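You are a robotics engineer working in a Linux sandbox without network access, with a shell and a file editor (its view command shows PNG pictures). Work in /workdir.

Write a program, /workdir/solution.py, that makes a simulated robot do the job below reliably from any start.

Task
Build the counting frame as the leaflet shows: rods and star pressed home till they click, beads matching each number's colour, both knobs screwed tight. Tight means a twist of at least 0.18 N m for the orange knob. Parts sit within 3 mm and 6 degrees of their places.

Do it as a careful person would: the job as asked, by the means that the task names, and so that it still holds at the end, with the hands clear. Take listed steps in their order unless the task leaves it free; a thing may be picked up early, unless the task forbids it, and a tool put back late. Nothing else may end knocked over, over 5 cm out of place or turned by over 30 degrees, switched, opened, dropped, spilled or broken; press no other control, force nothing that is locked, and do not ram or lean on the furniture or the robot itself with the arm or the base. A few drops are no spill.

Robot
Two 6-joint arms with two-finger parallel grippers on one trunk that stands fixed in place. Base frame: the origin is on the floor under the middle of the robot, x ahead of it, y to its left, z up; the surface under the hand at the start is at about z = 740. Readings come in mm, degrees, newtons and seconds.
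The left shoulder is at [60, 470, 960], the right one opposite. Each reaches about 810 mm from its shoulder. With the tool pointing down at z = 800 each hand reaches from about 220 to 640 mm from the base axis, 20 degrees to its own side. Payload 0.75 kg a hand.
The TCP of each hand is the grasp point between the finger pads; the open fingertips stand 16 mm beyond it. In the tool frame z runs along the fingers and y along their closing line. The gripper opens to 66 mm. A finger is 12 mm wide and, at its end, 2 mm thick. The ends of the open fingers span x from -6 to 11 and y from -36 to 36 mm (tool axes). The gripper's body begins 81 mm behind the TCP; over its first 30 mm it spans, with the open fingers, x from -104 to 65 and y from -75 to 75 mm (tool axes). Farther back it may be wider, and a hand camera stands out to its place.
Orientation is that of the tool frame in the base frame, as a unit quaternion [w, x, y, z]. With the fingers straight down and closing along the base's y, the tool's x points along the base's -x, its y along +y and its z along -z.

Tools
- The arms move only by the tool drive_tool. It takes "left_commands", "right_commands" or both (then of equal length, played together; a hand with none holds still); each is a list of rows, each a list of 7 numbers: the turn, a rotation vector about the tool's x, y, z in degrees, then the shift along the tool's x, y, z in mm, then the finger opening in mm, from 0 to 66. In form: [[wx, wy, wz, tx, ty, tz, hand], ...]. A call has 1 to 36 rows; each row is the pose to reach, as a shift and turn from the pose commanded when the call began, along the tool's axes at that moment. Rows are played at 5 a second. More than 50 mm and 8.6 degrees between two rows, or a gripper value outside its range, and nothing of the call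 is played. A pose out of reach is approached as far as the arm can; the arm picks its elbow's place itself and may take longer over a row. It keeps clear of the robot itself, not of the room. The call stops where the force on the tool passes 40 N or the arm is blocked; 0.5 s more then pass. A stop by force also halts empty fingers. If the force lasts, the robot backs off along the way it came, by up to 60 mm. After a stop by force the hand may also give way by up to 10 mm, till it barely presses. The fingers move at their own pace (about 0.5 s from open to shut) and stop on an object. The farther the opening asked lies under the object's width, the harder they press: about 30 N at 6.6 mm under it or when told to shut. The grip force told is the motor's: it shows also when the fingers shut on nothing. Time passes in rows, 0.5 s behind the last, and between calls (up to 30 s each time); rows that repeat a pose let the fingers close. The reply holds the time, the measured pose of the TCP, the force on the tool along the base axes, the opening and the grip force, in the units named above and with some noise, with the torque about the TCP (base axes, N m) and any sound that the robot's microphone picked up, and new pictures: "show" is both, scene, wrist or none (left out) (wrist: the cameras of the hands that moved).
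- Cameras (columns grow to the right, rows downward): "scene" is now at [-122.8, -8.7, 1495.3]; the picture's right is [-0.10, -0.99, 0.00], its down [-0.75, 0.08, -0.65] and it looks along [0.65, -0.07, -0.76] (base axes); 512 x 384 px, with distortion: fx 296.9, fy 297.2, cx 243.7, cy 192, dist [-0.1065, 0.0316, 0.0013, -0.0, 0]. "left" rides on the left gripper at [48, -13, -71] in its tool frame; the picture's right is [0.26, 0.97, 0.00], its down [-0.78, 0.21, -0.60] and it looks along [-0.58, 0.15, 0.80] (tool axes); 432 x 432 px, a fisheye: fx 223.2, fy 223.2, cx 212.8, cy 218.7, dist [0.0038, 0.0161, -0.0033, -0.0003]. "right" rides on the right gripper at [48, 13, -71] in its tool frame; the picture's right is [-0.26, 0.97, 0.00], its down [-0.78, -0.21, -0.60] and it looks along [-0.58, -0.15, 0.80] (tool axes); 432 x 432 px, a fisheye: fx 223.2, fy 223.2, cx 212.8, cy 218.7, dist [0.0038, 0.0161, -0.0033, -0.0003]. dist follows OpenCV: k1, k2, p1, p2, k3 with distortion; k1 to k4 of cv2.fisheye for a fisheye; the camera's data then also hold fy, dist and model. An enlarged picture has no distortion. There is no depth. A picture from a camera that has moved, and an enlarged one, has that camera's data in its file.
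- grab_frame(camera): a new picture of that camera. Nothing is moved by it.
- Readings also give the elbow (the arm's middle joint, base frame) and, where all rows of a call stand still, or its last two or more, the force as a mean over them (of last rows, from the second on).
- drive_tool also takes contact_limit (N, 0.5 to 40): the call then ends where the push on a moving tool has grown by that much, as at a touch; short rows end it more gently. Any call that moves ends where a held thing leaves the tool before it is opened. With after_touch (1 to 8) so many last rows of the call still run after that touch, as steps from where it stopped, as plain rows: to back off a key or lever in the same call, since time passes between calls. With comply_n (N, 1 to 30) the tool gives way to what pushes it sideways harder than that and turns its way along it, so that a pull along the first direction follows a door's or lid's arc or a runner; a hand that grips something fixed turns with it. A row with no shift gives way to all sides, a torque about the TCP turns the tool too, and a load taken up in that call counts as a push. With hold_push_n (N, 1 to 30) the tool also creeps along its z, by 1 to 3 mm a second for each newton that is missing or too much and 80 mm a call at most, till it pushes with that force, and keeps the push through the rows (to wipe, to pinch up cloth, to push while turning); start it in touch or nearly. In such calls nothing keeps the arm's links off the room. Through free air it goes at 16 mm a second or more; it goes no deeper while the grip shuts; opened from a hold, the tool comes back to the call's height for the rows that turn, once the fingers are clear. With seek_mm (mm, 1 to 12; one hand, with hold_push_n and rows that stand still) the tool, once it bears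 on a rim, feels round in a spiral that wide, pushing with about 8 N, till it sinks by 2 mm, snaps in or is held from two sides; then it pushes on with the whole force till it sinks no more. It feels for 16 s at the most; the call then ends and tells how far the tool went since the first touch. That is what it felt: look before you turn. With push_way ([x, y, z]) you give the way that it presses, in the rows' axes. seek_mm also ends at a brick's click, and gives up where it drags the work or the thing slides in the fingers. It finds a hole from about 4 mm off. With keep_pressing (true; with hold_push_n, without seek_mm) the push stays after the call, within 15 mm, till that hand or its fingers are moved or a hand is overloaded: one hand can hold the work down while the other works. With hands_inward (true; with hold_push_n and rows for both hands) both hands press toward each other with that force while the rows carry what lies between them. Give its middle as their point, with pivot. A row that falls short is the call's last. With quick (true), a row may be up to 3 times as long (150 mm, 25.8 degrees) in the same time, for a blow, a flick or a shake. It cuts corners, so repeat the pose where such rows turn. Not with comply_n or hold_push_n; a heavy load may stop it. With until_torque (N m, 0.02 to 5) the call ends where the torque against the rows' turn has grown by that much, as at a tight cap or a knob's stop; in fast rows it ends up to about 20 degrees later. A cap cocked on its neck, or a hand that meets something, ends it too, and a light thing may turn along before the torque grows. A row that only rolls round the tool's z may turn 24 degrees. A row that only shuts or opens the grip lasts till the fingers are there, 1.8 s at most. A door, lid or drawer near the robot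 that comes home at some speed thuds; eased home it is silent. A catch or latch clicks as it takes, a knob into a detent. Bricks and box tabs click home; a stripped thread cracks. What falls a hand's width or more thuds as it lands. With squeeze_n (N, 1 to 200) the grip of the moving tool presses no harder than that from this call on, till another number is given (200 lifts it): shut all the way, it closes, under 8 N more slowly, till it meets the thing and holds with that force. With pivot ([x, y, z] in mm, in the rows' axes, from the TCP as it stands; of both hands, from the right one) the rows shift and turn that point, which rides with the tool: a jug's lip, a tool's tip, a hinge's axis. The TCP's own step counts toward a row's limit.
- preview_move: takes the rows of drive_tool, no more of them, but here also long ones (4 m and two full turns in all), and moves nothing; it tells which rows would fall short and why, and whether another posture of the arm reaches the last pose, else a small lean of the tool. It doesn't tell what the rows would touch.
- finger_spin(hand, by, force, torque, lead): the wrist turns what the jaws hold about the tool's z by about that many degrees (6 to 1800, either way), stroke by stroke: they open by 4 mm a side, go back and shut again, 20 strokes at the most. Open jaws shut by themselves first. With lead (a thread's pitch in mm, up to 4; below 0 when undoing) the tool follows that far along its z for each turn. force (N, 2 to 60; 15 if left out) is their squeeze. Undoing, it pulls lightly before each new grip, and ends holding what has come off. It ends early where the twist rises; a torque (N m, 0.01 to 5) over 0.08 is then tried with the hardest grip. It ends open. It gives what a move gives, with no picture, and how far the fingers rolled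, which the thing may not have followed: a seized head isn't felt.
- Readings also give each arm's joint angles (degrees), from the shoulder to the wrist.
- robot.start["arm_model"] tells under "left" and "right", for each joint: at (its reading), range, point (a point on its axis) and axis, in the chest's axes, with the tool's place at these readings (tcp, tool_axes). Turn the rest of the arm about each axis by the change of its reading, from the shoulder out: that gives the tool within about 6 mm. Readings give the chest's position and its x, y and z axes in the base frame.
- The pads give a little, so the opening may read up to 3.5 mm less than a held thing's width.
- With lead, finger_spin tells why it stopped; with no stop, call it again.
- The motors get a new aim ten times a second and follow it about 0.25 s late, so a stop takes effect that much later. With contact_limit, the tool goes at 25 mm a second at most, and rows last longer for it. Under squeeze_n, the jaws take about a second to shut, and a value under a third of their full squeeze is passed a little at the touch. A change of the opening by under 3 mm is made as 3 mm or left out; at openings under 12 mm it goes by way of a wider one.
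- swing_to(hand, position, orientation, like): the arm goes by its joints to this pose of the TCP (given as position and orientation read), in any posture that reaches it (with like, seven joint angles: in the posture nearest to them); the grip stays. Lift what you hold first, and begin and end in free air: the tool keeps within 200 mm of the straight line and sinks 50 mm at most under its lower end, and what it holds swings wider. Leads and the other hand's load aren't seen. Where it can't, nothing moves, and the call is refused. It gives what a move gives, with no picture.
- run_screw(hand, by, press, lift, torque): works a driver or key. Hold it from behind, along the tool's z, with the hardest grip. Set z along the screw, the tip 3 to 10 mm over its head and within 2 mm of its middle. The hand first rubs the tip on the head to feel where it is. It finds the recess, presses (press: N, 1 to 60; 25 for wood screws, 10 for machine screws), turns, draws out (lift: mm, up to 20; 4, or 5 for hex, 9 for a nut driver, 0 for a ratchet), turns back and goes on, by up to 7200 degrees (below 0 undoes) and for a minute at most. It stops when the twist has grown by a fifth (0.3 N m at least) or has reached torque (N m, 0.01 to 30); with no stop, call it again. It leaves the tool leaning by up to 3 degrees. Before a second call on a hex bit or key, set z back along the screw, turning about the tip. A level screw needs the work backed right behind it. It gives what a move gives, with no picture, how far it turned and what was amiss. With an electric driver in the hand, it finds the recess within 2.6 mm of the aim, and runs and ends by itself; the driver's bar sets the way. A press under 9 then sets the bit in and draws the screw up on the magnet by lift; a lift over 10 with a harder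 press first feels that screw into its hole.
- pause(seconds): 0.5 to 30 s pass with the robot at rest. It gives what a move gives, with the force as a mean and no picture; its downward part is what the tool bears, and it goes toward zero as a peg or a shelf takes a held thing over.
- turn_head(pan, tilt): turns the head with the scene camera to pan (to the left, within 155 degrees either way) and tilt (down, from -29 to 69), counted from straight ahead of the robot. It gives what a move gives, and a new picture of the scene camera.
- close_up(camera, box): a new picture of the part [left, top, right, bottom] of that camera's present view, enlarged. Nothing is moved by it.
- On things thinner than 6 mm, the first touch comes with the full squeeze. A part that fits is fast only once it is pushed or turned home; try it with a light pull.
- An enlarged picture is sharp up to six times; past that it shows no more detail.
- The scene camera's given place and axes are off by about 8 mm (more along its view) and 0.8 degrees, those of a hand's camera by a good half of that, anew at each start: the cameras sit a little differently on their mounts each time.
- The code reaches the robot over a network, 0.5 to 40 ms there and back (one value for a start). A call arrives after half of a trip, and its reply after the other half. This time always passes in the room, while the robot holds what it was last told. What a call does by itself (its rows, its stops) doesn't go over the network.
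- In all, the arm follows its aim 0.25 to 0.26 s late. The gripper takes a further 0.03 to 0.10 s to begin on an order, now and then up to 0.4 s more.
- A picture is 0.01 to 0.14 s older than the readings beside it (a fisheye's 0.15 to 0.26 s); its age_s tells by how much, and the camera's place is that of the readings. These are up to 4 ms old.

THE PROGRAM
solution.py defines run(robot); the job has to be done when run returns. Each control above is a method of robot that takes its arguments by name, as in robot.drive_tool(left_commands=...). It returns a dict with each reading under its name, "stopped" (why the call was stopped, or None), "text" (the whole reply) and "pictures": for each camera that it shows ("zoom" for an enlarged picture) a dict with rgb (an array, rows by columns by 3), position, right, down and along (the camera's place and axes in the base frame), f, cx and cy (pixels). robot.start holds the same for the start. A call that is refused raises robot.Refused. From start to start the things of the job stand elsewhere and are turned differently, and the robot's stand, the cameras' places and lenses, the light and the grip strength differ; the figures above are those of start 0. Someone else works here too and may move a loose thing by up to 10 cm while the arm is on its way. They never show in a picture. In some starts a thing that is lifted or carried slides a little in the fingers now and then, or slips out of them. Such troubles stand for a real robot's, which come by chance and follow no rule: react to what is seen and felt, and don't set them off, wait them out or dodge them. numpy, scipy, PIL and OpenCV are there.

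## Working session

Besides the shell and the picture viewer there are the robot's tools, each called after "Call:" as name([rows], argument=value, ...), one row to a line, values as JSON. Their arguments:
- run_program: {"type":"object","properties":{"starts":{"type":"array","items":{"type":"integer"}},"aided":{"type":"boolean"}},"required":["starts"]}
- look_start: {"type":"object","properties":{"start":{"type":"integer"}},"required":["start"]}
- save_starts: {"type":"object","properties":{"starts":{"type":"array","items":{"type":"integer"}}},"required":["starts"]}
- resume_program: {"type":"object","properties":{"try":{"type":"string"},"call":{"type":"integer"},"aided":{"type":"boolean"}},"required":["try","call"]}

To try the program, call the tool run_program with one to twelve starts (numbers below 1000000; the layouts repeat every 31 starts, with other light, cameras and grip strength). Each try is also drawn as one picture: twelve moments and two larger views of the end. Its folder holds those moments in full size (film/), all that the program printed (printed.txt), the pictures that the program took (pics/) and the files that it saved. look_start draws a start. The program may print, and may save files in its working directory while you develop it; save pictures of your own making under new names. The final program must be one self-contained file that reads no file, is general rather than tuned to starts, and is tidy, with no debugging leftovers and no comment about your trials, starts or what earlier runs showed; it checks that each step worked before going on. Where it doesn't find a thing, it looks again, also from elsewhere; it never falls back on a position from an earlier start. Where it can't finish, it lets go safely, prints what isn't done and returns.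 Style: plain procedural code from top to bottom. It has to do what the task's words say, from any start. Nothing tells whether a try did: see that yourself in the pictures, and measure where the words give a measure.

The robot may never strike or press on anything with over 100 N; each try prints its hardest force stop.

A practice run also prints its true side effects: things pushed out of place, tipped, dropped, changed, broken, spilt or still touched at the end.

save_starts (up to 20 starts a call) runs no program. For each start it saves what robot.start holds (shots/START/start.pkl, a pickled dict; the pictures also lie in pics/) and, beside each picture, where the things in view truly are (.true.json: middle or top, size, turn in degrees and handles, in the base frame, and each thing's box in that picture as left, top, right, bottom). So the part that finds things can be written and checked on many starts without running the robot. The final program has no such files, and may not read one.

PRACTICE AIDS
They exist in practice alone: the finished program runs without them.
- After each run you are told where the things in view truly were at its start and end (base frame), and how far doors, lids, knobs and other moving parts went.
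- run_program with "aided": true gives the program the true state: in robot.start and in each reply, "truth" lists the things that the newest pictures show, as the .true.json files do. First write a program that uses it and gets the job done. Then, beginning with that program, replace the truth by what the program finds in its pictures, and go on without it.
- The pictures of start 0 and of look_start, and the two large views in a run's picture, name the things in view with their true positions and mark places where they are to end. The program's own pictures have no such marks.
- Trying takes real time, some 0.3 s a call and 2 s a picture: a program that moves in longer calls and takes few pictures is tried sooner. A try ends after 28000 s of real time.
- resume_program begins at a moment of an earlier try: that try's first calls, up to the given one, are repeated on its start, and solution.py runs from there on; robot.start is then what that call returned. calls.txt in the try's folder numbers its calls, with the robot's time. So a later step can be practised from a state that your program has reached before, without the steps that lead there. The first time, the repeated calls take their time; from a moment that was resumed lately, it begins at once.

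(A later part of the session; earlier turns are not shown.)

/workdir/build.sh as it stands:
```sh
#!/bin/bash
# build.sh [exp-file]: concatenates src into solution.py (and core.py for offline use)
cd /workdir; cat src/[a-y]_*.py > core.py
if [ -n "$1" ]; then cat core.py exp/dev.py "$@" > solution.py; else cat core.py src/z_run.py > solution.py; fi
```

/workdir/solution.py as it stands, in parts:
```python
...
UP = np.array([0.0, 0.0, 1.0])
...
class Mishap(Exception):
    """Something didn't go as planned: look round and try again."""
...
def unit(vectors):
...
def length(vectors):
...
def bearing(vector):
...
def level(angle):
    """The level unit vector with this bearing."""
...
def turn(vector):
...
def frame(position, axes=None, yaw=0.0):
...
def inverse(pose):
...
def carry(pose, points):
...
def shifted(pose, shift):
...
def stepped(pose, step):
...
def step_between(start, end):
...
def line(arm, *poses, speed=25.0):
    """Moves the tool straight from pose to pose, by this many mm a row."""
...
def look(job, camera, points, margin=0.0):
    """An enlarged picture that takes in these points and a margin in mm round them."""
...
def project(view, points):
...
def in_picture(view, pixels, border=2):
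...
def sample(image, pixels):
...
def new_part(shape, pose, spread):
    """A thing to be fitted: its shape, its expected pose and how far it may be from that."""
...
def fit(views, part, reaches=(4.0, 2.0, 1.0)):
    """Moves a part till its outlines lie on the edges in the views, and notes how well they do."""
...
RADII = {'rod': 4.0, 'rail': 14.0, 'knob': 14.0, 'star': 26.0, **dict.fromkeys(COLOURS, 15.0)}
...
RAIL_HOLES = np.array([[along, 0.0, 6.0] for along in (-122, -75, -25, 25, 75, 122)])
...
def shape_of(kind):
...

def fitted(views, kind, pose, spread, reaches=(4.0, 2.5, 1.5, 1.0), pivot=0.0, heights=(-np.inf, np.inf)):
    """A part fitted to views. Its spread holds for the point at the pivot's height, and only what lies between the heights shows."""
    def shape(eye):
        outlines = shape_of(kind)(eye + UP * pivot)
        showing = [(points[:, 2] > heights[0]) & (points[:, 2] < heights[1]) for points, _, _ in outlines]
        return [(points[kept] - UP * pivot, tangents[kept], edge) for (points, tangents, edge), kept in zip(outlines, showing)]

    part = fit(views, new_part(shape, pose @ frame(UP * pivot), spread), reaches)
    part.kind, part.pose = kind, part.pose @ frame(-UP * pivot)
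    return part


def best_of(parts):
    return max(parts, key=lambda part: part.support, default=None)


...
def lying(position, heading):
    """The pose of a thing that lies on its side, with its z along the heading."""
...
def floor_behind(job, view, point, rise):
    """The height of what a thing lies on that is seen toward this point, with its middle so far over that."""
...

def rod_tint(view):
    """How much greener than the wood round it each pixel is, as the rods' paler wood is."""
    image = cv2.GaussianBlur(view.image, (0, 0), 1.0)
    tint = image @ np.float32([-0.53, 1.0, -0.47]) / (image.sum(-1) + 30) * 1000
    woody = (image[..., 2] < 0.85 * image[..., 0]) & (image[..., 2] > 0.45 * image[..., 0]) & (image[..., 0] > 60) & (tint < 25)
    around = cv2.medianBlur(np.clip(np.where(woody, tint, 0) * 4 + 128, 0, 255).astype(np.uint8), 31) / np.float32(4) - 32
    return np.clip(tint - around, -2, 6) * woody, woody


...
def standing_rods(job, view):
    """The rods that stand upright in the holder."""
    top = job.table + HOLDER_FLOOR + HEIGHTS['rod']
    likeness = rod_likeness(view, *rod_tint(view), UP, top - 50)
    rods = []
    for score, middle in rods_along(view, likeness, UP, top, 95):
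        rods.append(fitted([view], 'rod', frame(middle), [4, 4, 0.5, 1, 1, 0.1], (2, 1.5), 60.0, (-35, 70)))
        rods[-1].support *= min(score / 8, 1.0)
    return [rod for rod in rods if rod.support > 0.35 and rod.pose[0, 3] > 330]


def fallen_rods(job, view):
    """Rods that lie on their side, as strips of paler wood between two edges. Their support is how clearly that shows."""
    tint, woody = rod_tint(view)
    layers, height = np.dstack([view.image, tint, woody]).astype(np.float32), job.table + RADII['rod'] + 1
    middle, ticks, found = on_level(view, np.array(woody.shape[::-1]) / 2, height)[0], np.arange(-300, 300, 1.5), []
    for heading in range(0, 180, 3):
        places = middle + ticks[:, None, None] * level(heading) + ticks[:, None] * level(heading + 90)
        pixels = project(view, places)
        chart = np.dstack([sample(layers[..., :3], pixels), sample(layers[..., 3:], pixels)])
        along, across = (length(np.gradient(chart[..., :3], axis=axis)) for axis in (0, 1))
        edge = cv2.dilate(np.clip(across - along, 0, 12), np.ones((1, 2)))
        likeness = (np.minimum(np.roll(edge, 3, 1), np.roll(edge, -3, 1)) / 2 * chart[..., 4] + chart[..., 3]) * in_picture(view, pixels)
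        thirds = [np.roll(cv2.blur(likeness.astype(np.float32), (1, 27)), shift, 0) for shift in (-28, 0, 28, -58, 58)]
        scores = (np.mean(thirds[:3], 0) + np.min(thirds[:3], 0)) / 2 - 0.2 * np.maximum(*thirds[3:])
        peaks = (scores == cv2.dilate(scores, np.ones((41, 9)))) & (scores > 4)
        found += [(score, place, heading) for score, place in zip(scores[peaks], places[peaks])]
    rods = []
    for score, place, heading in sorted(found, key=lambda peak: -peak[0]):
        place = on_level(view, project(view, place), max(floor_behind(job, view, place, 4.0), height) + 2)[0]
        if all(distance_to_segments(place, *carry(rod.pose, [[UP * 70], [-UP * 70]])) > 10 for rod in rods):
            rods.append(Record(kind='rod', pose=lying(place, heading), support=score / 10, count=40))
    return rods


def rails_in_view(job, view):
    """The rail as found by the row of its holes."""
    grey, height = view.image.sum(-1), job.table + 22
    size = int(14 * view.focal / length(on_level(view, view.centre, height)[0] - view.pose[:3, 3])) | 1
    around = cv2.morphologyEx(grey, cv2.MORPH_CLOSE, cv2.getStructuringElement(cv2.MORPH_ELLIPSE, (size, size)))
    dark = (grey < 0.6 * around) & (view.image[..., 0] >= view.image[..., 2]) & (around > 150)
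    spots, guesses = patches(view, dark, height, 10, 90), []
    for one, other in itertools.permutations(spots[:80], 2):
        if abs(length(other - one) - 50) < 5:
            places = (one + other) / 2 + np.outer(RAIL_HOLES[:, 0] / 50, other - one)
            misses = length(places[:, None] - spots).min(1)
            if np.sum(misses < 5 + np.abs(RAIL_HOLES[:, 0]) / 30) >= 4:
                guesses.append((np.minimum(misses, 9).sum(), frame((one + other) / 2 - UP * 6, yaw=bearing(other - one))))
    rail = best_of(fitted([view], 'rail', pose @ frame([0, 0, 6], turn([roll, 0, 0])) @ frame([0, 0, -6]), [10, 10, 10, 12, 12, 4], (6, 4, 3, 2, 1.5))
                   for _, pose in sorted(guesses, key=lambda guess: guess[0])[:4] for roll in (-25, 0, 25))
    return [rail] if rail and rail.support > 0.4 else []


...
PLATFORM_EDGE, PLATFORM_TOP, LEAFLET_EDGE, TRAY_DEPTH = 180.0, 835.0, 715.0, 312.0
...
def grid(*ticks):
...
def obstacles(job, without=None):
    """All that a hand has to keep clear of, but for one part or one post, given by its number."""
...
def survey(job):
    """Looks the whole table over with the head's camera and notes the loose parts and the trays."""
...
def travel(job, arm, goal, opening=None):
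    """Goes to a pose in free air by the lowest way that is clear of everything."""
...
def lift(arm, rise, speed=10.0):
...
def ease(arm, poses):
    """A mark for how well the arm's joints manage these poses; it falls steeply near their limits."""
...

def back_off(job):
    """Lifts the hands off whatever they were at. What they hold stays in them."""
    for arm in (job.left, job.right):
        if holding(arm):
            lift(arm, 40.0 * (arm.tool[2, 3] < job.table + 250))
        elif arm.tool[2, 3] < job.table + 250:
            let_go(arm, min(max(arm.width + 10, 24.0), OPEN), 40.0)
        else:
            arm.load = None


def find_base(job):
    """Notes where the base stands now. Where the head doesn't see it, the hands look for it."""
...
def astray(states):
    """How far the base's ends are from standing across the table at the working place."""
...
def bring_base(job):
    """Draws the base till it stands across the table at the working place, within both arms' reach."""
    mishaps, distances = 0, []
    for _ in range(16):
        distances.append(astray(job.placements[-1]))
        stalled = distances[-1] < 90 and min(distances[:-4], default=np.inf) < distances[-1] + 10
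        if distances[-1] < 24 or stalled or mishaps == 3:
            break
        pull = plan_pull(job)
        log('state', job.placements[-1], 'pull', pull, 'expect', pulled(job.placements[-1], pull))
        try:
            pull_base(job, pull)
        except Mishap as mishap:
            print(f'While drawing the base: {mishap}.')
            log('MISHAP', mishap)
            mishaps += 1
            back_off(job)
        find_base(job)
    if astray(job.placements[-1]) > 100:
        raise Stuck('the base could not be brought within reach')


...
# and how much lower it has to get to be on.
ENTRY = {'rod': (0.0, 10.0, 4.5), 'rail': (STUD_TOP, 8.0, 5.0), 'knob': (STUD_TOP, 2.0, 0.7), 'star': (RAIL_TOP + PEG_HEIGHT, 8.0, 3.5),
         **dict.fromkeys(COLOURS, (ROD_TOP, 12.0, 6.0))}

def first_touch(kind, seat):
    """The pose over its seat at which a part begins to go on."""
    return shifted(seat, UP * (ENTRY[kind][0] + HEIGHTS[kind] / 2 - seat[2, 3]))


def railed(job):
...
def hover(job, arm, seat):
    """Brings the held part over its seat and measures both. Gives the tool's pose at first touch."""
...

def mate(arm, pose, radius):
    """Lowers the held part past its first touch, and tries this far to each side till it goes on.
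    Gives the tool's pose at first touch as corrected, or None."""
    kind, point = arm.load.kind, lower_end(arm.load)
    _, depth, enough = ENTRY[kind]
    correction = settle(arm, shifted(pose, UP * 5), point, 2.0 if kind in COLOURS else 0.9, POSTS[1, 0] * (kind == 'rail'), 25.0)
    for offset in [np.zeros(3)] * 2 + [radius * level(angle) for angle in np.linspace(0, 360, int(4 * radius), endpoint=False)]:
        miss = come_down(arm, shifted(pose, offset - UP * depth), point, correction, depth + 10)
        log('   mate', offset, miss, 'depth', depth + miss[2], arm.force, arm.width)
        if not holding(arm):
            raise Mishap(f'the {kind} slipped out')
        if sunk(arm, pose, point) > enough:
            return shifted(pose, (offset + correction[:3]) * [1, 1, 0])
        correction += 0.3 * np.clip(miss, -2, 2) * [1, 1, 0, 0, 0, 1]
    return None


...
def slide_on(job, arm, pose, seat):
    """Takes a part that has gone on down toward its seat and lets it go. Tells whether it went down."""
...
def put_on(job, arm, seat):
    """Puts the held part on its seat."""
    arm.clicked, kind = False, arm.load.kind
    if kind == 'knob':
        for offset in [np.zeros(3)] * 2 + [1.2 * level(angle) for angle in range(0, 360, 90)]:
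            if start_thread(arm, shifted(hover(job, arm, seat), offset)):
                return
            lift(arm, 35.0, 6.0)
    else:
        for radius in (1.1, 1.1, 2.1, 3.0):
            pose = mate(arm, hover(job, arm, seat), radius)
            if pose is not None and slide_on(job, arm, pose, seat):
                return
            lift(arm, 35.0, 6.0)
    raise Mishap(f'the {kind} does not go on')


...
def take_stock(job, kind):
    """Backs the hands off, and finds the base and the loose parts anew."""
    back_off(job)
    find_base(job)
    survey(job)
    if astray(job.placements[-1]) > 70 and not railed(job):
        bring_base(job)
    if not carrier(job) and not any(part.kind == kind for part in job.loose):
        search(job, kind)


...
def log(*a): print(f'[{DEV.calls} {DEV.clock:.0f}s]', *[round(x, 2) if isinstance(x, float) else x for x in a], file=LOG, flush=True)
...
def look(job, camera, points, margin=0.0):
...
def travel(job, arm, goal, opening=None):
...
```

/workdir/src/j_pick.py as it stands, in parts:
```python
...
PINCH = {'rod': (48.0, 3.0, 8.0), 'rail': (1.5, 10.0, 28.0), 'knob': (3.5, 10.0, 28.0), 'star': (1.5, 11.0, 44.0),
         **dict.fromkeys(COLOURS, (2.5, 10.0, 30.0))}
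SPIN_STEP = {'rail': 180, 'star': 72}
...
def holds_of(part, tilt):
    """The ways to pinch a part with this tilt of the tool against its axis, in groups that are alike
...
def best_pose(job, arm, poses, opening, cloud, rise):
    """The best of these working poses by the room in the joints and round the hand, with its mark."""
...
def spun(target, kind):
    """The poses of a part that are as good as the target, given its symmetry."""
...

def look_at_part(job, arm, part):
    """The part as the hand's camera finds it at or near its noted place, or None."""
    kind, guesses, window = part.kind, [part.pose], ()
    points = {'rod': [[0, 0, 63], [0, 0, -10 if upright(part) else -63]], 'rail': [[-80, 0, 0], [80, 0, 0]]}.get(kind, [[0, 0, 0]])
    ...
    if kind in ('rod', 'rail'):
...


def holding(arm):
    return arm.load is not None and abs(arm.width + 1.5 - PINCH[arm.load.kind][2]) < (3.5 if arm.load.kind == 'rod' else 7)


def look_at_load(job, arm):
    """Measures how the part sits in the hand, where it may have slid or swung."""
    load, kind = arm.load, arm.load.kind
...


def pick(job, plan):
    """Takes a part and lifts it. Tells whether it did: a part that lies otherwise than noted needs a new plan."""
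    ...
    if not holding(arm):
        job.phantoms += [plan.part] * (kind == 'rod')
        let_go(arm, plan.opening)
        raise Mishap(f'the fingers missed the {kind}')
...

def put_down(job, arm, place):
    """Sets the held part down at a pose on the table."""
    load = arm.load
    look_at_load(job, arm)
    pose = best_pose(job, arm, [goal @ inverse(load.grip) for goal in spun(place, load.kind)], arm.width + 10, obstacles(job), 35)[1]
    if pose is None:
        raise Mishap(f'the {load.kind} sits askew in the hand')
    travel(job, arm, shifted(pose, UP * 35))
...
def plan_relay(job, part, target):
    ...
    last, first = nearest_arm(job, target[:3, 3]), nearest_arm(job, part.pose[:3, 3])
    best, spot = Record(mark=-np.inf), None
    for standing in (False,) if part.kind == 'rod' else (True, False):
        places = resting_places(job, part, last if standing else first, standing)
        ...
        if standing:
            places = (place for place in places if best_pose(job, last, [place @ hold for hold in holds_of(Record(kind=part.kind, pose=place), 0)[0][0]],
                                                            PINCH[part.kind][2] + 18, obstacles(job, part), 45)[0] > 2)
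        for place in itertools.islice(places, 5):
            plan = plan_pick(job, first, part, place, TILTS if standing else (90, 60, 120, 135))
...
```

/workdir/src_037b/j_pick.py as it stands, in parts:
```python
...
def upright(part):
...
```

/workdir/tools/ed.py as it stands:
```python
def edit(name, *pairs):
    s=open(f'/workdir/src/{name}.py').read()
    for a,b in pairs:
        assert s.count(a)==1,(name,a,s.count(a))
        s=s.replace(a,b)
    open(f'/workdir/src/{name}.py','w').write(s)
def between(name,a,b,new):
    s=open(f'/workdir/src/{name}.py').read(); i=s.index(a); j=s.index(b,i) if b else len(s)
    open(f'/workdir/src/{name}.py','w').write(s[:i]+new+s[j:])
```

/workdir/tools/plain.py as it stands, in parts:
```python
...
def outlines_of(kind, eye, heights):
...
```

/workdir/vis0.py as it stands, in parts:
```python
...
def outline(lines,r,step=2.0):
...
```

```bash
cd /workdir && python3 - <<'E'
import sys; sys.path.insert(0,'tools')
from ed import *
between('f_parts','def fitted(','def best_of','''def outlines_of(kind, eye, hidden):
    """The outlines of a part but for what lies between the two heights that are hidden."""
    outlines = [(points, tangents, edge, (points[:, 2] < hidden[0]) | (points[:, 2] > hidden[1])) for points, tangents, edge in shape_of(kind)(eye)]
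    return [(points[kept], tangents[kept], edge) for points, tangents, edge, kept in outlines]


def fitted(views, kind, pose, spread, reaches=(4.0, 2.5, 1.5, 1.0), pivot=0.0, hidden=(99, 99)):
    """A part fitted to views. Its spread holds for the point at the pivot's height."""
    def shape(eye):
        return [(points - UP * pivot, tangents, edge) for points, tangents, edge in outlines_of(kind, eye + UP * pivot, hidden)]

    part = fit(views, new_part(shape, pose @ frame(UP * pivot), spread), reaches)
    part.kind, part.pose = kind, part.pose @ frame(-UP * pivot)
    return part


''')
edit('f_parts',("(2, 1.5), 60.0, (-35, 70))","(2, 1.5), 60.0, (-70, -35))"),
('''def rod_tint(view):
    """How much greener than the wood round it each pixel is, as the rods' paler wood is."""
    image = cv2.GaussianBlur(view.image, (0, 0), 1.0)
    tint = image @ np.float32([-0.53, 1.0, -0.47]) / (image.sum(-1) + 30) * 1000
''','''def greenness(image):
    """A measure in which the rods' paler wood exceeds the other wood and the white trays."""
    return image @ np.float32([-0.53, 1.0, -0.47]) / (image.sum(-1) + 30) * 1000


def plainest_rod(view, poses, moves, hidden):
    """Tries a rod at each of these poses, shifted by each of the moves. Gives the pose at which its outline
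    stands out best, the first pose and short moves being favoured, and how plainly it does (about 1 at best)."""
    image = cv2.GaussianBlur(view.image, (0, 0), 0.8)
    shades, tint = np.log(image + 25) * 100, cv2.GaussianBlur(greenness(image), (0, 0), 1.2)
    woody = ((image[..., 0] > 1.2 * image[..., 2]) | (image[..., 0] < 90)).astype(np.float32)
    eye, best = view.pose[:3, 3], (-np.inf, None, 0.0)
    for pose in poses:
        points, tangents = map(np.vstack, zip(*[outline[:2] for outline in outlines_of('rod', carry(inverse(pose), eye), hidden)[:2]]))
        points, tangents = carry(pose, points), tangents @ pose[:3, :3].T
        along, across = (unit(project(view, points + 0.1 * way) - project(view, points)) for way in (tangents, unit(np.cross(points - eye, tangents))))
        pixels = project(view, points + moves[:, None])
        rise, run = (length(sample(shades, pixels + 2 * way) - sample(shades, pixels - 2 * way)) for way in (across, along))
        paler = sample(tint, pixels - 4 * across) - sample(tint, pixels + 4 * across)
        signs = (np.clip((rise - run) / 14, -0.3, 1) + 0.6 * np.clip(paler / 5, -1, 1)) * sample(woody, pixels - 4 * across) - 0.25
        sums = np.sum(signs * in_picture(view, pixels), 1)
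        scores = sums - 0.15 * (length(moves) + length(step_between(poses[0], pose)[3:]))
        if scores.max() > best[0]:
            best = scores.max(), shifted(pose, moves[scores.argmax()]), sums[scores.argmax()] / len(points)
    return best[1:]


def rod_tint(view):
    """How much greener than the wood round it each pixel is, and which pixels are of wood."""
    image = cv2.GaussianBlur(view.image, (0, 0), 1.0)
    tint = greenness(image)
'''),
("max(floor_behind(job, view, place, 4.0), height) + 2)[0]","floor_behind(job, view, place, 4.0) + 2.5)[0]"),
('''            if np.sum(misses < 5 + np.abs(RAIL_HOLES[:, 0]) / 30) >= 4:
''','''            matched = misses < 5 + np.abs(RAIL_HOLES[:, 0]) / 30
            if matched.sum() >= 4 and (matched[0] or matched[-1]):
'''),
('"""The rail as found by the row of its holes."""','"""The rail as found by the row of its holes. The outer ones tell it from the rods\' holder."""'))
between('j_pick','def look_at_part','def holding','''def look_at_rod(job, arm, rod):
    """A standing or fallen rod as the hand's camera finds it near its noted place, or None."""
    view = look(job, arm, carry(rod.pose, [[0, 0, 63], [0, 0, -10 if upright(rod) else -63]]), 24)
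    if upright(rod):
        hidden, spread, poses = (-70, -25), [2, 2, 1.5, 0.7, 0.7, 0.1], [rod.pose]
        moves = grid(np.arange(-18, 18.1, 0.75), np.arange(-18, 18.1, 0.75), [-1.5, 0, 1.5])
    else:
        hidden, spread, heading = (99, 99), [2, 2, 1.5, 2, 2, 2], bearing(rod.pose[:3, 2])
        poses = [lying(rod.pose[:3, 3] + UP * 63 * np.sin(np.radians(abs(slope))), heading + more) @ frame(np.zeros(3), turn([0, slope, 0]))
                 for more in (0, -2, 2, -4, 4, -6, 6) for slope in (0, -5, 5, -10, 10, -16, 16)]
        moves = grid(range(-18, 19, 2), range(-15, 16), [-3, 2]) @ turn(UP * heading).T
    pose, plainness = plainest_rod(view, poses, moves, hidden)
    seen = fitted([view], 'rod', pose, spread, (1.5, 1, 1), 60.0 * upright(rod), hidden)
    log('look rod plain', plainness, 'support', seen.support, seen.count, 'step', step_between(rod.pose, seen.pose))
    return seen if plainness > 0.36 and seen.support > 0.55 else None


def look_at_part(job, arm, part):
    """The part as the hand's camera finds it at or near its noted place, or None."""
    kind, guesses = part.kind, [part.pose]
    if kind == 'rod':
        return look_at_rod(job, arm, part)
    view = look(job, arm, carry(part.pose, grid([-80, 80] if kind == 'rail' else [0], [0], [0])), RADII[kind] + 14)
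    if kind == 'rail':
        spread = [6, 6, 4, 8, 8, 3]
        guesses += [shifted(part.pose, 6 * level(angle)) for angle in range(0, 360, 60)]
    elif abs(part.pose[2, 2]) > 0.75:
        spread = [6, 6, 2.5, 3, 3, 8 if kind == 'star' else 0.1]
    else:
        spread = [6, 6, 2.5, 6, 6, 12]
        guesses += [stepped(part.pose, np.array([0, 0, 0, 0, 0, angle])) for angle in (-40, -20, 20, 40, 180)]
    seen = best_of(fitted([view], kind, guess, spread, (7, 4, 2.5, 1.5, 1, 1)) for guess in guesses)
    log('look', kind, 'support', seen.support, seen.count, 'step', step_between(part.pose, seen.pose))
    return seen if seen.support > 0.45 and seen.count > 25 else None


''')
between('j_pick','def look_at_load','def pick(','''def swung_grip(load, angle):
    """The grip on a load that has swung about the fingers' closing line."""
    pinch = frame(UP * PINCH[load.kind][1])
    return pinch @ frame(np.zeros(3), turn([0, angle, 0])) @ inverse(pinch) @ load.grip


def look_at_held_rod(job, arm):
    """Measures how a rod sits in the hand. Its tip hardly shows against wood, so it is held over the dark platform."""
    load = arm.load
    poses = [goal @ inverse(load.grip) for goal in spun(frame([120, arm.sign * 110, PLATFORM_TOP + 93]), 'rod')]
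    travel(job, arm, max(poses, key=lambda pose: ease(arm, [pose]) - 2 * np.cos(np.radians(bearing(np.cross(UP, pose[:3, 1]))) + np.pi)))
    ends = [carry(swung_grip(load, angle), UP * height) for angle, height in ((0, 63), (-20, -63), (20, -63))]
    view = look(job, arm, carry(arm.tool, ends), 14)
    view.pose = inverse(arm.tool) @ view.pose
    side, axis = np.array([0.0, 1.0, 0.0]), load.grip[:3, 2]
    moves = grid([-2, 0, 2], np.arange(-1.5, 1.6, 0.5), range(-12, 13)) @ [np.cross(side, axis), side, axis]
    pose, plainness = plainest_rod(view, [swung_grip(load, angle) for angle in sorted(np.arange(-20, 20.1, 0.5), key=abs)], moves, (28, 59))
    seen = fitted([view], 'rod', pose, [1, 0.7, 0.7, 0.7, 1, 0.7], (1.5, 1, 1), PINCH['rod'][0], (28, 59))
    log('load rod plain', plainness, 'support', seen.support, seen.count, 'step', step_between(load.grip, seen.pose), 'pinch', carry(inverse(seen.pose), UP * 3))
    if not holding(arm) or plainness < 0.3:
        raise Mishap('the rod is not seen in the hand')
    load.grip = seen.pose


def look_at_load(job, arm):
    """Measures how any other part sits in the hand, where it may have slid or swung."""
    load, kind, fits = arm.load, arm.load.kind, []
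    view = look(job, arm, carry(arm.tool @ load.grip, grid([-125, -75, 75, 125] if kind == 'rail' else [0], [0], [0])), RADII[kind] + 12)
    view.pose = inverse(arm.tool) @ view.pose
    for angle, slide in itertools.product((0, 5, -5, 10, -10, 18, -18), (0, 6, -6)):
        seen = fitted([view], kind, shifted(swung_grip(load, angle), UP * slide), [4, 1.5, 4, 1, 3, 3 if kind in SPIN_STEP else 1], (5, 3, 2, 1.5, 1, 1))
        fits.append((seen, 0.005 * abs(angle) + 0.01 * abs(slide)))
        if fits[0][0].support > 0.55:
            break
    seen = max(fits, key=lambda pair: pair[0].support - pair[1])[0]
    log('load', kind, 'support', seen.support, seen.count, len(fits), 'step', step_between(load.grip, seen.pose), 'grip', seen.pose[:3, 3])
    if not holding(arm) or seen.count < 15:
        raise Mishap(f'the {kind} is not seen in the hand')
    load.grip = seen.pose


''')
edit('j_pick',('''    load = arm.load
    look_at_load(job, arm)
    pose = best_pose''','''    load = arm.load
    (look_at_held_rod if load.kind == 'rod' else look_at_load)(job, arm)
    pose = best_pose'''),
('''        job.phantoms += [plan.part] * (kind == 'rod')
''',''),
("for standing in (False,) if part.kind == 'rod' else (True, False):","for standing in {'rod': [False], 'rail': [True]}.get(part.kind, [True, False]):"),
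('''            places = (place for place in places if best_pose(job, last, [place @ hold for hold in holds_of(Record(kind=part.kind, pose=place), 0)[0][0]],
                                                            PINCH[part.kind][2] + 18, obstacles(job, part), 45)[0] > 2)
''','''            holds = [hold for group, _ in holds_of(Record(kind=part.kind, pose=np.eye(4)), 0) for hold in group]
            places = (place for place in places if best_pose(job, last, [place @ hold for hold in holds], PINCH[part.kind][2] + 18, cloud, 45)[0] > 2)
'''),
("    best, spot = Record(mark=-np.inf), None\n","    best, spot, cloud = Record(mark=-np.inf), None, obstacles(job, part)\n"))
edit('k_place',('''    load = arm.load
    for _ in range(3):
        touches''','''    load = arm.load
    if load.kind == 'rod':
        look_at_held_rod(job, arm)
    for _ in range(3):
        touches'''),
('''        look_at_load(job, arm)
        exact''','''        if load.kind != 'rod':
            look_at_load(job, arm)
        exact'''),
('''    else:
        for radius in (1.1, 1.1, 2.1, 3.0):
            pose = mate(arm, hover(job, arm, seat), radius)
            if pose is not None and slide_on(job, arm, pose, seat):
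                return
            lift(arm, 35.0, 6.0)
''','''    else:
        for offsets in ROD_TRIES if kind == 'rod' else OTHER_TRIES:
            pose = mate(arm, hover(job, arm, seat), offsets)
            if pose is not None and slide_on(job, arm, pose, seat):
                return
            lift(arm, 35.0, 6.0)
'''),
("for offset in [np.zeros(3)] * 2 + [1.2 * level(angle) for angle in range(0, 360, 90)]:","for offset in CENTRE * 2 + round_about(1.2):"),
('''def mate(arm, pose, radius):
    """Lowers the held part past its first touch, and tries this far to each side till it goes on.''','''def mate(arm, pose, offsets):
    """Lowers the held part past its first touch, at each of these offsets till it goes on.'''),
("    for offset in [np.zeros(3)] * 2 + [radius * level(angle) for angle in np.linspace(0, 360, int(4 * radius), endpoint=False)]:\n","    for offset in offsets:\n"),
('''def first_touch(''','''def round_about(radius):
    return [radius * level(angle) for angle in np.linspace(0, 360, int(4 * radius), endpoint=False)]


# The offsets that are tried, in groups with a new measurement before each. A rod that misses swings in the fingers.
CENTRE = [np.zeros(3)]
ROD_TRIES = [[offset] for offset in CENTRE * 3 + round_about(1.2)]
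OTHER_TRIES = [CENTRE * 2 + round_about(radius) for radius in (1.1, 1.1, 2.1, 3.0)]


def first_touch('''),
("'rod': (0.0, 10.0, 4.5)","'rod': (0.0, 9.0, 5.0)"))
edit('i_drag',("distances[-1] < 90 and","distances[-1] < 115 and"),("if astray(job.placements[-1]) > 100:","if astray(job.placements[-1]) > 125:"))
edit('m_job',("astray(job.placements[-1]) > 70 and not railed(job)","astray(job.placements[-1]) > 70 and not railed(job) and length(job.placements[-1][:2] - before) > 15"),
('''    back_off(job)
    find_base(job)
    survey(job)
    if astray''','''    back_off(job)
    before = job.placements[-1][:2]
    find_base(job)
    survey(job)
    if astray'''))
E
./build.sh && python3 tools/lint.py solution.py | tail -3; grep -n "np.cos(np.radians(bearing(np.cross" src/j_pick.py
```

```text
undefined ['DEV', 'checkpoint', 'log']
unused ['_', 'balls_of', 'star_point', 'stroke_outline']
dups set()
115:    travel(job, arm, max(poses, key=lambda pose: ease(arm, [pose]) - 2 * np.cos(np.radians(bearing(np.cross(UP, pose[:3, 1]))) + np.pi)))
```

```bash
cd /workdir && wc -l src/*.py && cat build.sh && cat src/j_pick.py
```

```text
   168 src/a_geometry.py
   130 src/b_motion.py
   203 src/c_vision.py
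    80 src/d_base.py
   127 src/e_calibration.py
   241 src/f_parts.py
   125 src/g_survey.py
   152 src/h_hand.py
    67 src/h_search.py
   142 src/i_drag.py
   280 src/j_pick.py
   192 src/k_place.py
   147 src/l_fasten.py
   103 src/m_job.py
    11 src/z_run.py
  2168 total
#!/bin/bash
# build.sh [exp-file]: concatenates src into solution.py (and core.py for offline use)
cd /workdir; cat src/[a-y]_*.py > core.py
if [ -n "$1" ]; then cat core.py exp/dev.py "$@" > solution.py; else cat core.py src/z_run.py > solution.py; fi


# ---------------------------------------------------------------- picking up

# The height on the part at which it is pinched, how far along the fingers that lies, and its width there.
PINCH = {'rod': (48.0, 3.0, 8.0), 'rail': (1.5, 10.0, 28.0), 'knob': (3.5, 10.0, 28.0), 'star': (1.5, 11.0, 44.0),
         **dict.fromkeys(COLOURS, (2.5, 10.0, 30.0))}
SPIN_STEP = {'rail': 180, 'star': 72}
TILTS = (0, 10, 20, 30, 40, 50, -40, -50)
FINGERTIP = np.array([1.0, 0.0, 16.0])
FLIP = frame(np.zeros(3), turn([0, 180, 0]))


def hold_of(kind, spin, tilt, along=0.0, back=0.0):
    """The tool's pose in the frame of a part that it pinches."""
    height, depth, _ = PINCH[kind]
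    axes = tool_axes(spin, tilt)
    return frame([along, 0, height] - (depth + back) * axes[:, 2], axes)


def holds_of(part, tilt):
    """The ways to pinch a part with this tilt of the tool against its axis, in groups that are alike
    for what follows, each with what it costs."""
    if part.kind == 'rail':
        return [([hold_of('rail', spin, tilt, along, back)], abs(along) / 20 + back / 2)
                for spin in (0, 180) for along in (0, -50, 50) for back in (0, 4.5)]
    if part.kind == 'star':
        return [([shifted(hold_of('star', point + side, tilt), 4.0 * level(point))], 0) for point in range(0, 360, 72) for side in (90, -90)]
    if abs(part.pose[2, 2]) > 0.75:
        return [([hold_of(part.kind, spin, tilt) for spin in range(0, 360, 15)], 0)]
    return [([hold_of(part.kind, bearing(part.pose[2, :2]) + 180 * (tilt > 0), tilt, 0, 12 * (part.kind == 'rod'))], 0)]


def best_pose(job, arm, poses, opening, cloud, rise):
    """The best of these working poses by the room in the joints and round the hand, with its mark."""
    best, boxes = (-np.inf, None), hand_boxes(opening)
    for mark, pose in sorted([(ease(arm, [pose, shifted(pose, UP * rise)]), pose) for pose in poses if pose[2, 2] < -0.5], key=lambda pair: -pair[0]):
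        if mark > best[0]:
            room = min(clearance(pose, boxes, cloud), clearance(shifted(pose, UP * 15), boxes, cloud), lowest(pose, boxes) - job.table + 4)
            best = max(best, (mark + 0.25 * min(room - 8, 0) + 2.5 * min(room - 2, 0), pose), key=lambda pair: pair[0])
    return best


def spun(target, kind):
    """The poses of a part that are as good as the target, given its symmetry."""
    return [target @ frame(np.zeros(3), yaw=spin) for spin in range(0, 360, SPIN_STEP.get(kind, 15))]


def plan_pick(job, arm, part, target, tilts):
    """The best way to take a part such that it can be brought to the target too."""
    cloud, width, best = obstacles(job, part), PINCH[part.kind][2], Record(mark=-np.inf)
    turned = [] if upright(part) or part.kind in ('knob', 'rail') else [part.pose @ FLIP]
    for pose, tilt, gap in itertools.product([part.pose] + turned, tilts, (18.0, 9.0)):
        for group, cost in holds_of(Record(kind=part.kind, pose=pose), tilt):
            cost += min(abs(tilt), 50) / 25 + (18 - gap) / 6
            if 6 - cost > best.mark:
                mark, tool = best_pose(job, arm, [pose @ hold for hold in group], width + gap, cloud, 45)
                if mark + 3 - cost > best.mark:
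                    mark += best_pose(job, arm, [goal @ group[0] for goal in spun(target, part.kind)], width + 8, cloud, 35)[0] - cost
                    if mark > best.mark:
                        best = Record(mark=mark, arm=arm, part=part, pose=pose, tool=tool, opening=width + gap)
    return best


def look_at_rod(job, arm, rod):
    """A standing or fallen rod as the hand's camera finds it near its noted place, or None."""
    view = look(job, arm, carry(rod.pose, [[0, 0, 63], [0, 0, -10 if upright(rod) else -63]]), 24)
    if upright(rod):
        hidden, spread, poses = (-70, -25), [2, 2, 1.5, 0.7, 0.7, 0.1], [rod.pose]
        moves = grid(np.arange(-18, 18.1, 0.75), np.arange(-18, 18.1, 0.75), [-1.5, 0, 1.5])
    else:
        hidden, spread, heading = (99, 99), [2, 2, 1.5, 2, 2, 2], bearing(rod.pose[:3, 2])
        poses = [lying(rod.pose[:3, 3] + UP * 63 * np.sin(np.radians(abs(slope))), heading + more) @ frame(np.zeros(3), turn([0, slope, 0]))
                 for more in (0, -2, 2, -4, 4, -6, 6) for slope in (0, -5, 5, -10, 10, -16, 16)]
        moves = grid(range(-18, 19, 2), range(-15, 16), [-3, 2]) @ turn(UP * heading).T
    pose, plainness = plainest_rod(view, poses, moves, hidden)
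    seen = fitted([view], 'rod', pose, spread, (1.5, 1, 1), 60.0 * upright(rod), hidden)
    log('look rod plain', plainness, 'support', seen.support, seen.count, 'step', step_between(rod.pose, seen.pose))
    return seen if plainness > 0.36 and seen.support > 0.55 else None


def look_at_part(job, arm, part):
    """The part as the hand's camera finds it at or near its noted place, or None."""
    kind, guesses = part.kind, [part.pose]
    if kind == 'rod':
        return look_at_rod(job, arm, part)
    view = look(job, arm, carry(part.pose, grid([-80, 80] if kind == 'rail' else [0], [0], [0])), RADII[kind] + 14)
    if kind == 'rail':
        spread = [6, 6, 4, 8, 8, 3]
        guesses += [shifted(part.pose, 6 * level(angle)) for angle in range(0, 360, 60)]
    elif abs(part.pose[2, 2]) > 0.75:
        spread = [6, 6, 2.5, 3, 3, 8 if kind == 'star' else 0.1]
    else:
        spread = [6, 6, 2.5, 6, 6, 12]
        guesses += [stepped(part.pose, np.array([0, 0, 0, 0, 0, angle])) for angle in (-40, -20, 20, 40, 180)]
    seen = best_of(fitted([view], kind, guess, spread, (7, 4, 2.5, 1.5, 1, 1)) for guess in guesses)
    log('look', kind, 'support', seen.support, seen.count, 'step', step_between(part.pose, seen.pose))
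    return seen if seen.support > 0.45 and seen.count > 25 else None


def holding(arm):
    return arm.load is not None and abs(arm.width + 1.5 - PINCH[arm.load.kind][2]) < (3.5 if arm.load.kind == 'rod' else 7)


def swung_grip(load, angle):
    """The grip on a load that has swung about the fingers' closing line."""
    pinch = frame(UP * PINCH[load.kind][1])
    return pinch @ frame(np.zeros(3), turn([0, angle, 0])) @ inverse(pinch) @ load.grip


def look_at_held_rod(job, arm):
    """Measures how a rod sits in the hand. Its tip hardly shows against wood, so it is held over the dark platform."""
    load = arm.load
    poses = [goal @ inverse(load.grip) for goal in spun(frame([120, arm.sign * 110, PLATFORM_TOP + 93]), 'rod')]
    travel(job, arm, max(poses, key=lambda pose: ease(arm, [pose]) - 2 * np.cos(np.radians(bearing(np.cross(UP, pose[:3, 1]))) + np.pi)))
    ends = [carry(swung_grip(load, angle), UP * height) for angle, height in ((0, 63), (-20, -63), (20, -63))]
    view = look(job, arm, carry(arm.tool, ends), 14)
    view.pose = inverse(arm.tool) @ view.pose
    side, axis = np.array([0.0, 1.0, 0.0]), load.grip[:3, 2]
    moves = grid([-2, 0, 2], np.arange(-1.5, 1.6, 0.5), range(-12, 13)) @ [np.cross(side, axis), side, axis]
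    pose, plainness = plainest_rod(view, [swung_grip(load, angle) for angle in sorted(np.arange(-20, 20.1, 0.5), key=abs)], moves, (28, 59))
    seen = fitted([view], 'rod', pose, [1, 0.7, 0.7, 0.7, 1, 0.7], (1.5, 1, 1), PINCH['rod'][0], (28, 59))
    log('load rod plain', plainness, 'support', seen.support, seen.count, 'step', step_between(load.grip, seen.pose), 'pinch', carry(inverse(seen.pose), UP * 3))
    if not holding(arm) or plainness < 0.3:
        raise Mishap('the rod is not seen in the hand')
    load.grip = seen.pose


def look_at_load(job, arm):
    """Measures how any other part sits in the hand, where it may have slid or swung."""
    load, kind, fits = arm.load, arm.load.kind, []
    view = look(job, arm, carry(arm.tool @ load.grip, grid([-125, -75, 75, 125] if kind == 'rail' else [0], [0], [0])), RADII[kind] + 12)
    view.pose = inverse(arm.tool) @ view.pose
    for angle, slide in itertools.product((0, 5, -5, 10, -10, 18, -18), (0, 6, -6)):
        seen = fitted([view], kind, shifted(swung_grip(load, angle), UP * slide), [4, 1.5, 4, 1, 3, 3 if kind in SPIN_STEP else 1], (5, 3, 2, 1.5, 1, 1))
        fits.append((seen, 0.005 * abs(angle) + 0.01 * abs(slide)))
        if fits[0][0].support > 0.55:
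            break
    seen = max(fits, key=lambda pair: pair[0].support - pair[1])[0]
    log('load', kind, 'support', seen.support, seen.count, len(fits), 'step', step_between(load.grip, seen.pose), 'grip', seen.pose[:3, 3])
    if not holding(arm) or seen.count < 15:
        raise Mishap(f'the {kind} is not seen in the hand')
    load.grip = seen.pose


def pick(job, plan):
    """Takes a part and lifts it. Tells whether it did: a part that lies otherwise than noted needs a new plan."""
    arm, kind = plan.arm, plan.part.kind
    log('PICK', kind, arm.side, plan.mark, plan.opening, joints_for(arm, plan.tool), 'tilt', np.degrees(np.arccos(min(-plan.tool[2, 2], 1))), plan.pose[:3, 3])
    make_way(job, arm)
    travel(job, arm, shifted(plan.tool, UP * 45), plan.opening)
    seen = look_at_part(job, arm, Record(kind=kind, pose=plan.pose))
    if seen is None:
        job.phantoms.append(plan.part)
        raise Mishap(f'the {kind} is not where it was')
    if length(step_between(plan.pose, seen.pose)[3:]) > 15:
        plan.part.pose = seen.pose
        return False
    pose = seen.pose @ inverse(plan.pose) @ plan.tool
    settle(arm, pose, UP * PINCH[kind][1], 0.7 if kind == 'knob' else 1.8, rise=35.0)
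    if kind == 'rod' and not upright(seen):
        line(arm, shifted(arm.tool, -3 * UP), speed=2.0)
    set_grip(arm, SHUT)
    grip = inverse(arm.tool) @ seen.pose
    arm.load = Record(kind=kind, grip=shifted(grip, [0, (inverse(pose) @ seen.pose - grip)[1, 3], 0]))
    log('grip', arm.width, step_between(pose, arm.tool), arm.reply[arm.side + '_grasp_force'])
    if not holding(arm):
        let_go(arm, plan.opening)
        raise Mishap(f'the fingers missed the {kind}')
    job.loose = [other for other in job.loose if other is not plan.part]
    lift(arm, 42.0)
    return True


def put_down(job, arm, place):
    """Sets the held part down at a pose on the table."""
    load = arm.load
    (look_at_held_rod if load.kind == 'rod' else look_at_load)(job, arm)
    pose = best_pose(job, arm, [goal @ inverse(load.grip) for goal in spun(place, load.kind)], arm.width + 10, obstacles(job), 35)[1]
    if pose is None:
        raise Mishap(f'the {load.kind} sits askew in the hand')
    travel(job, arm, shifted(pose, UP * 35))
    line(arm, shifted(pose, UP * 10), shifted(pose, -UP), speed=4.0)
    job.loose.append(Record(kind=load.kind, pose=frame((arm.tool @ load.grip)[:3, 3], (pose @ load.grip)[:3, :3]), support=1.0))
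    let_go(arm, PINCH[load.kind][2] + 12)


def resting_places(job, part, arm, standing):
    """Free places on the table from which this arm takes a part easily, upright or on its side."""
    cloud, places = np.vstack([obstacles(job, part), job.lane]), []
    for spot in grid(range(250, 520, 30), range(-330, 331, 30), [job.table]):
        heading = bearing(spot - arm.shoulder)
        for yaw in (heading, 90) if part.kind == 'rail' else (heading,):
            place = frame(spot + UP * HEIGHTS[part.kind] / 2, yaw=yaw) if standing else lying(spot + UP * RADII[part.kind], yaw + 90)
            body = placed(place, BALLS[part.kind][::3])
            if 330 - 40 * (yaw == 90) < length(spot[:2] - arm.shoulder[:2]) < 550 and body[:, 0].min() > PLATFORM_EDGE + 45:
                places += [place] * bool(np.min(length(body[:, None, :2] - cloud[:, :2]) - cloud[:, 3]) > 32)
    return places


def plan_relay(job, part, target):
    """A plan for laying a part elsewhere or another way up, such that it can then be brought to the target."""
    last, first = nearest_arm(job, target[:3, 3]), nearest_arm(job, part.pose[:3, 3])
    best, spot, cloud = Record(mark=-np.inf), None, obstacles(job, part)
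    for standing in {'rod': [False], 'rail': [True]}.get(part.kind, [True, False]):
        places = resting_places(job, part, last if standing else first, standing)
        places.sort(key=lambda place: abs(length(place[:2, 3] - first.shoulder[:2]) - 480))
        if standing:
            holds = [hold for group, _ in holds_of(Record(kind=part.kind, pose=np.eye(4)), 0) for hold in group]
            places = (place for place in places if best_pose(job, last, [place @ hold for hold in holds], PINCH[part.kind][2] + 18, cloud, 45)[0] > 2)
        for place in itertools.islice(places, 5):
            plan = plan_pick(job, first, part, place, TILTS if standing else (90, 60, 120, 135))
            if plan.mark > best.mark:
                best, spot = plan, place
        if best.mark > -6:
            break
    return best, spot


def on_edge(pose):
    """The pose of a leaning rail once it is tipped up onto its edge."""
    facing = level(bearing(pose[:3, 2]))
    foot = carry(pose, [0, -RADII['rail'] * np.sign(pose[2, 1]), -6])
    return frame(foot + 6 * facing + RADII['rail'] * UP, np.c_[np.cross(UP, facing), UP, facing])


def lay_flat(job, rail):
    """Pinches a leaning rail by its upper edge, and lets it tip onto its underside in a free place."""
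    arm, cloud, edge = nearest_arm(job, rail.pose[:3, 3]), obstacles(job, rail), on_edge(rail.pose)
    holds = [frame(edge[:3, 3] + along * edge[:3, 0] + 6 * UP, tool_axes(yaw_of(edge) + spin, tilt)) @ frame(-FINGERTIP)
             for along in (0, -40, 40) for spin in (0, 180) for tilt in (0, 20)]
    hold = inverse(edge) @ best_pose(job, arm, holds, 58.0, cloud, 45)[1]
    make_way(job, arm)
    travel(job, arm, shifted(edge @ hold, UP * 45), 58.0)
    seen = look_at_part(job, arm, rail)
    if seen is None:
        raise Mishap('the rail is not where it was')
    settle(arm, on_edge(seen.pose) @ hold, FINGERTIP, 1.8, rise=35.0)
    set_grip(arm, SHUT)
    log('edge grip', arm.width)
    if arm.width > 7:
        job.loose, arm.load = [part for part in job.loose if part is not rail], Record(kind='rail', grip=inverse(hold))
        lift(arm, 42.0)
        places = sorted(resting_places(job, rail, arm, True), key=lambda place: length(place[:2, 3] - arm.tool[:2, 3]))
        tipped = [goal @ frame(9 * UP, turn([45, 0, 0])) @ hold for place in places[:6] for goal in spun(place, 'rail')]
        pose = best_pose(job, arm, tipped, 24.0, cloud, 35)[1]
        log('tipped', None if pose is None else joints_for(arm, pose))
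        if pose is None:
            raise Stuck('there is no room to lay the rail flat')
        travel(job, arm, shifted(pose, UP * 35))
        line(arm, pose, speed=5.0)
    let_go(arm, 24.0, 0.0)
    line(arm, arm.tool @ frame(-25 * UP), speed=5.0)
    lift(arm, 30.0)
    retire(job, arm)
    survey(job)


def fetch(job, kind, target):
    """Takes a part of this kind such that it can be brought to the target, by way of the table if need be. Gives the arm."""
    for _ in range(6):
        parts = [part for part in job.loose if part.kind == kind]
        if not parts:
            raise Mishap(f'no loose {kind} is to be seen')
        if kind == 'rail' and not upright(parts[0]):
            lay_flat(job, parts[0])
            continue
        plans = [plan_pick(job, arm, part, target, (0,) if kind == 'knob' else TILTS)
                 for part in parts for arm in (job.left, job.right) if length(part.pose[:2, 3] - arm.shoulder[:2]) < 780]
        plan = max(plans + [Record(mark=-np.inf)], key=lambda plan: plan.mark)
        relay, spot = plan_relay(job, min(parts, key=lambda part: part.pose[0, 3]), target) if plan.mark < -2 else (plan, None)
        log('plans', kind, plan.mark, relay.mark, None if spot is None else spot[:3, 3])
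        if max(plan.mark, relay.mark) < -25:
            raise Stuck(f'no hand can take the {kind} as it lies')
        if plan.mark > relay.mark - 4:
            if pick(job, plan):
                return plan.arm
        elif pick(job, relay):
            put_down(job, relay.arm, spot)
    raise Mishap(f'the {kind} could not be taken')
```

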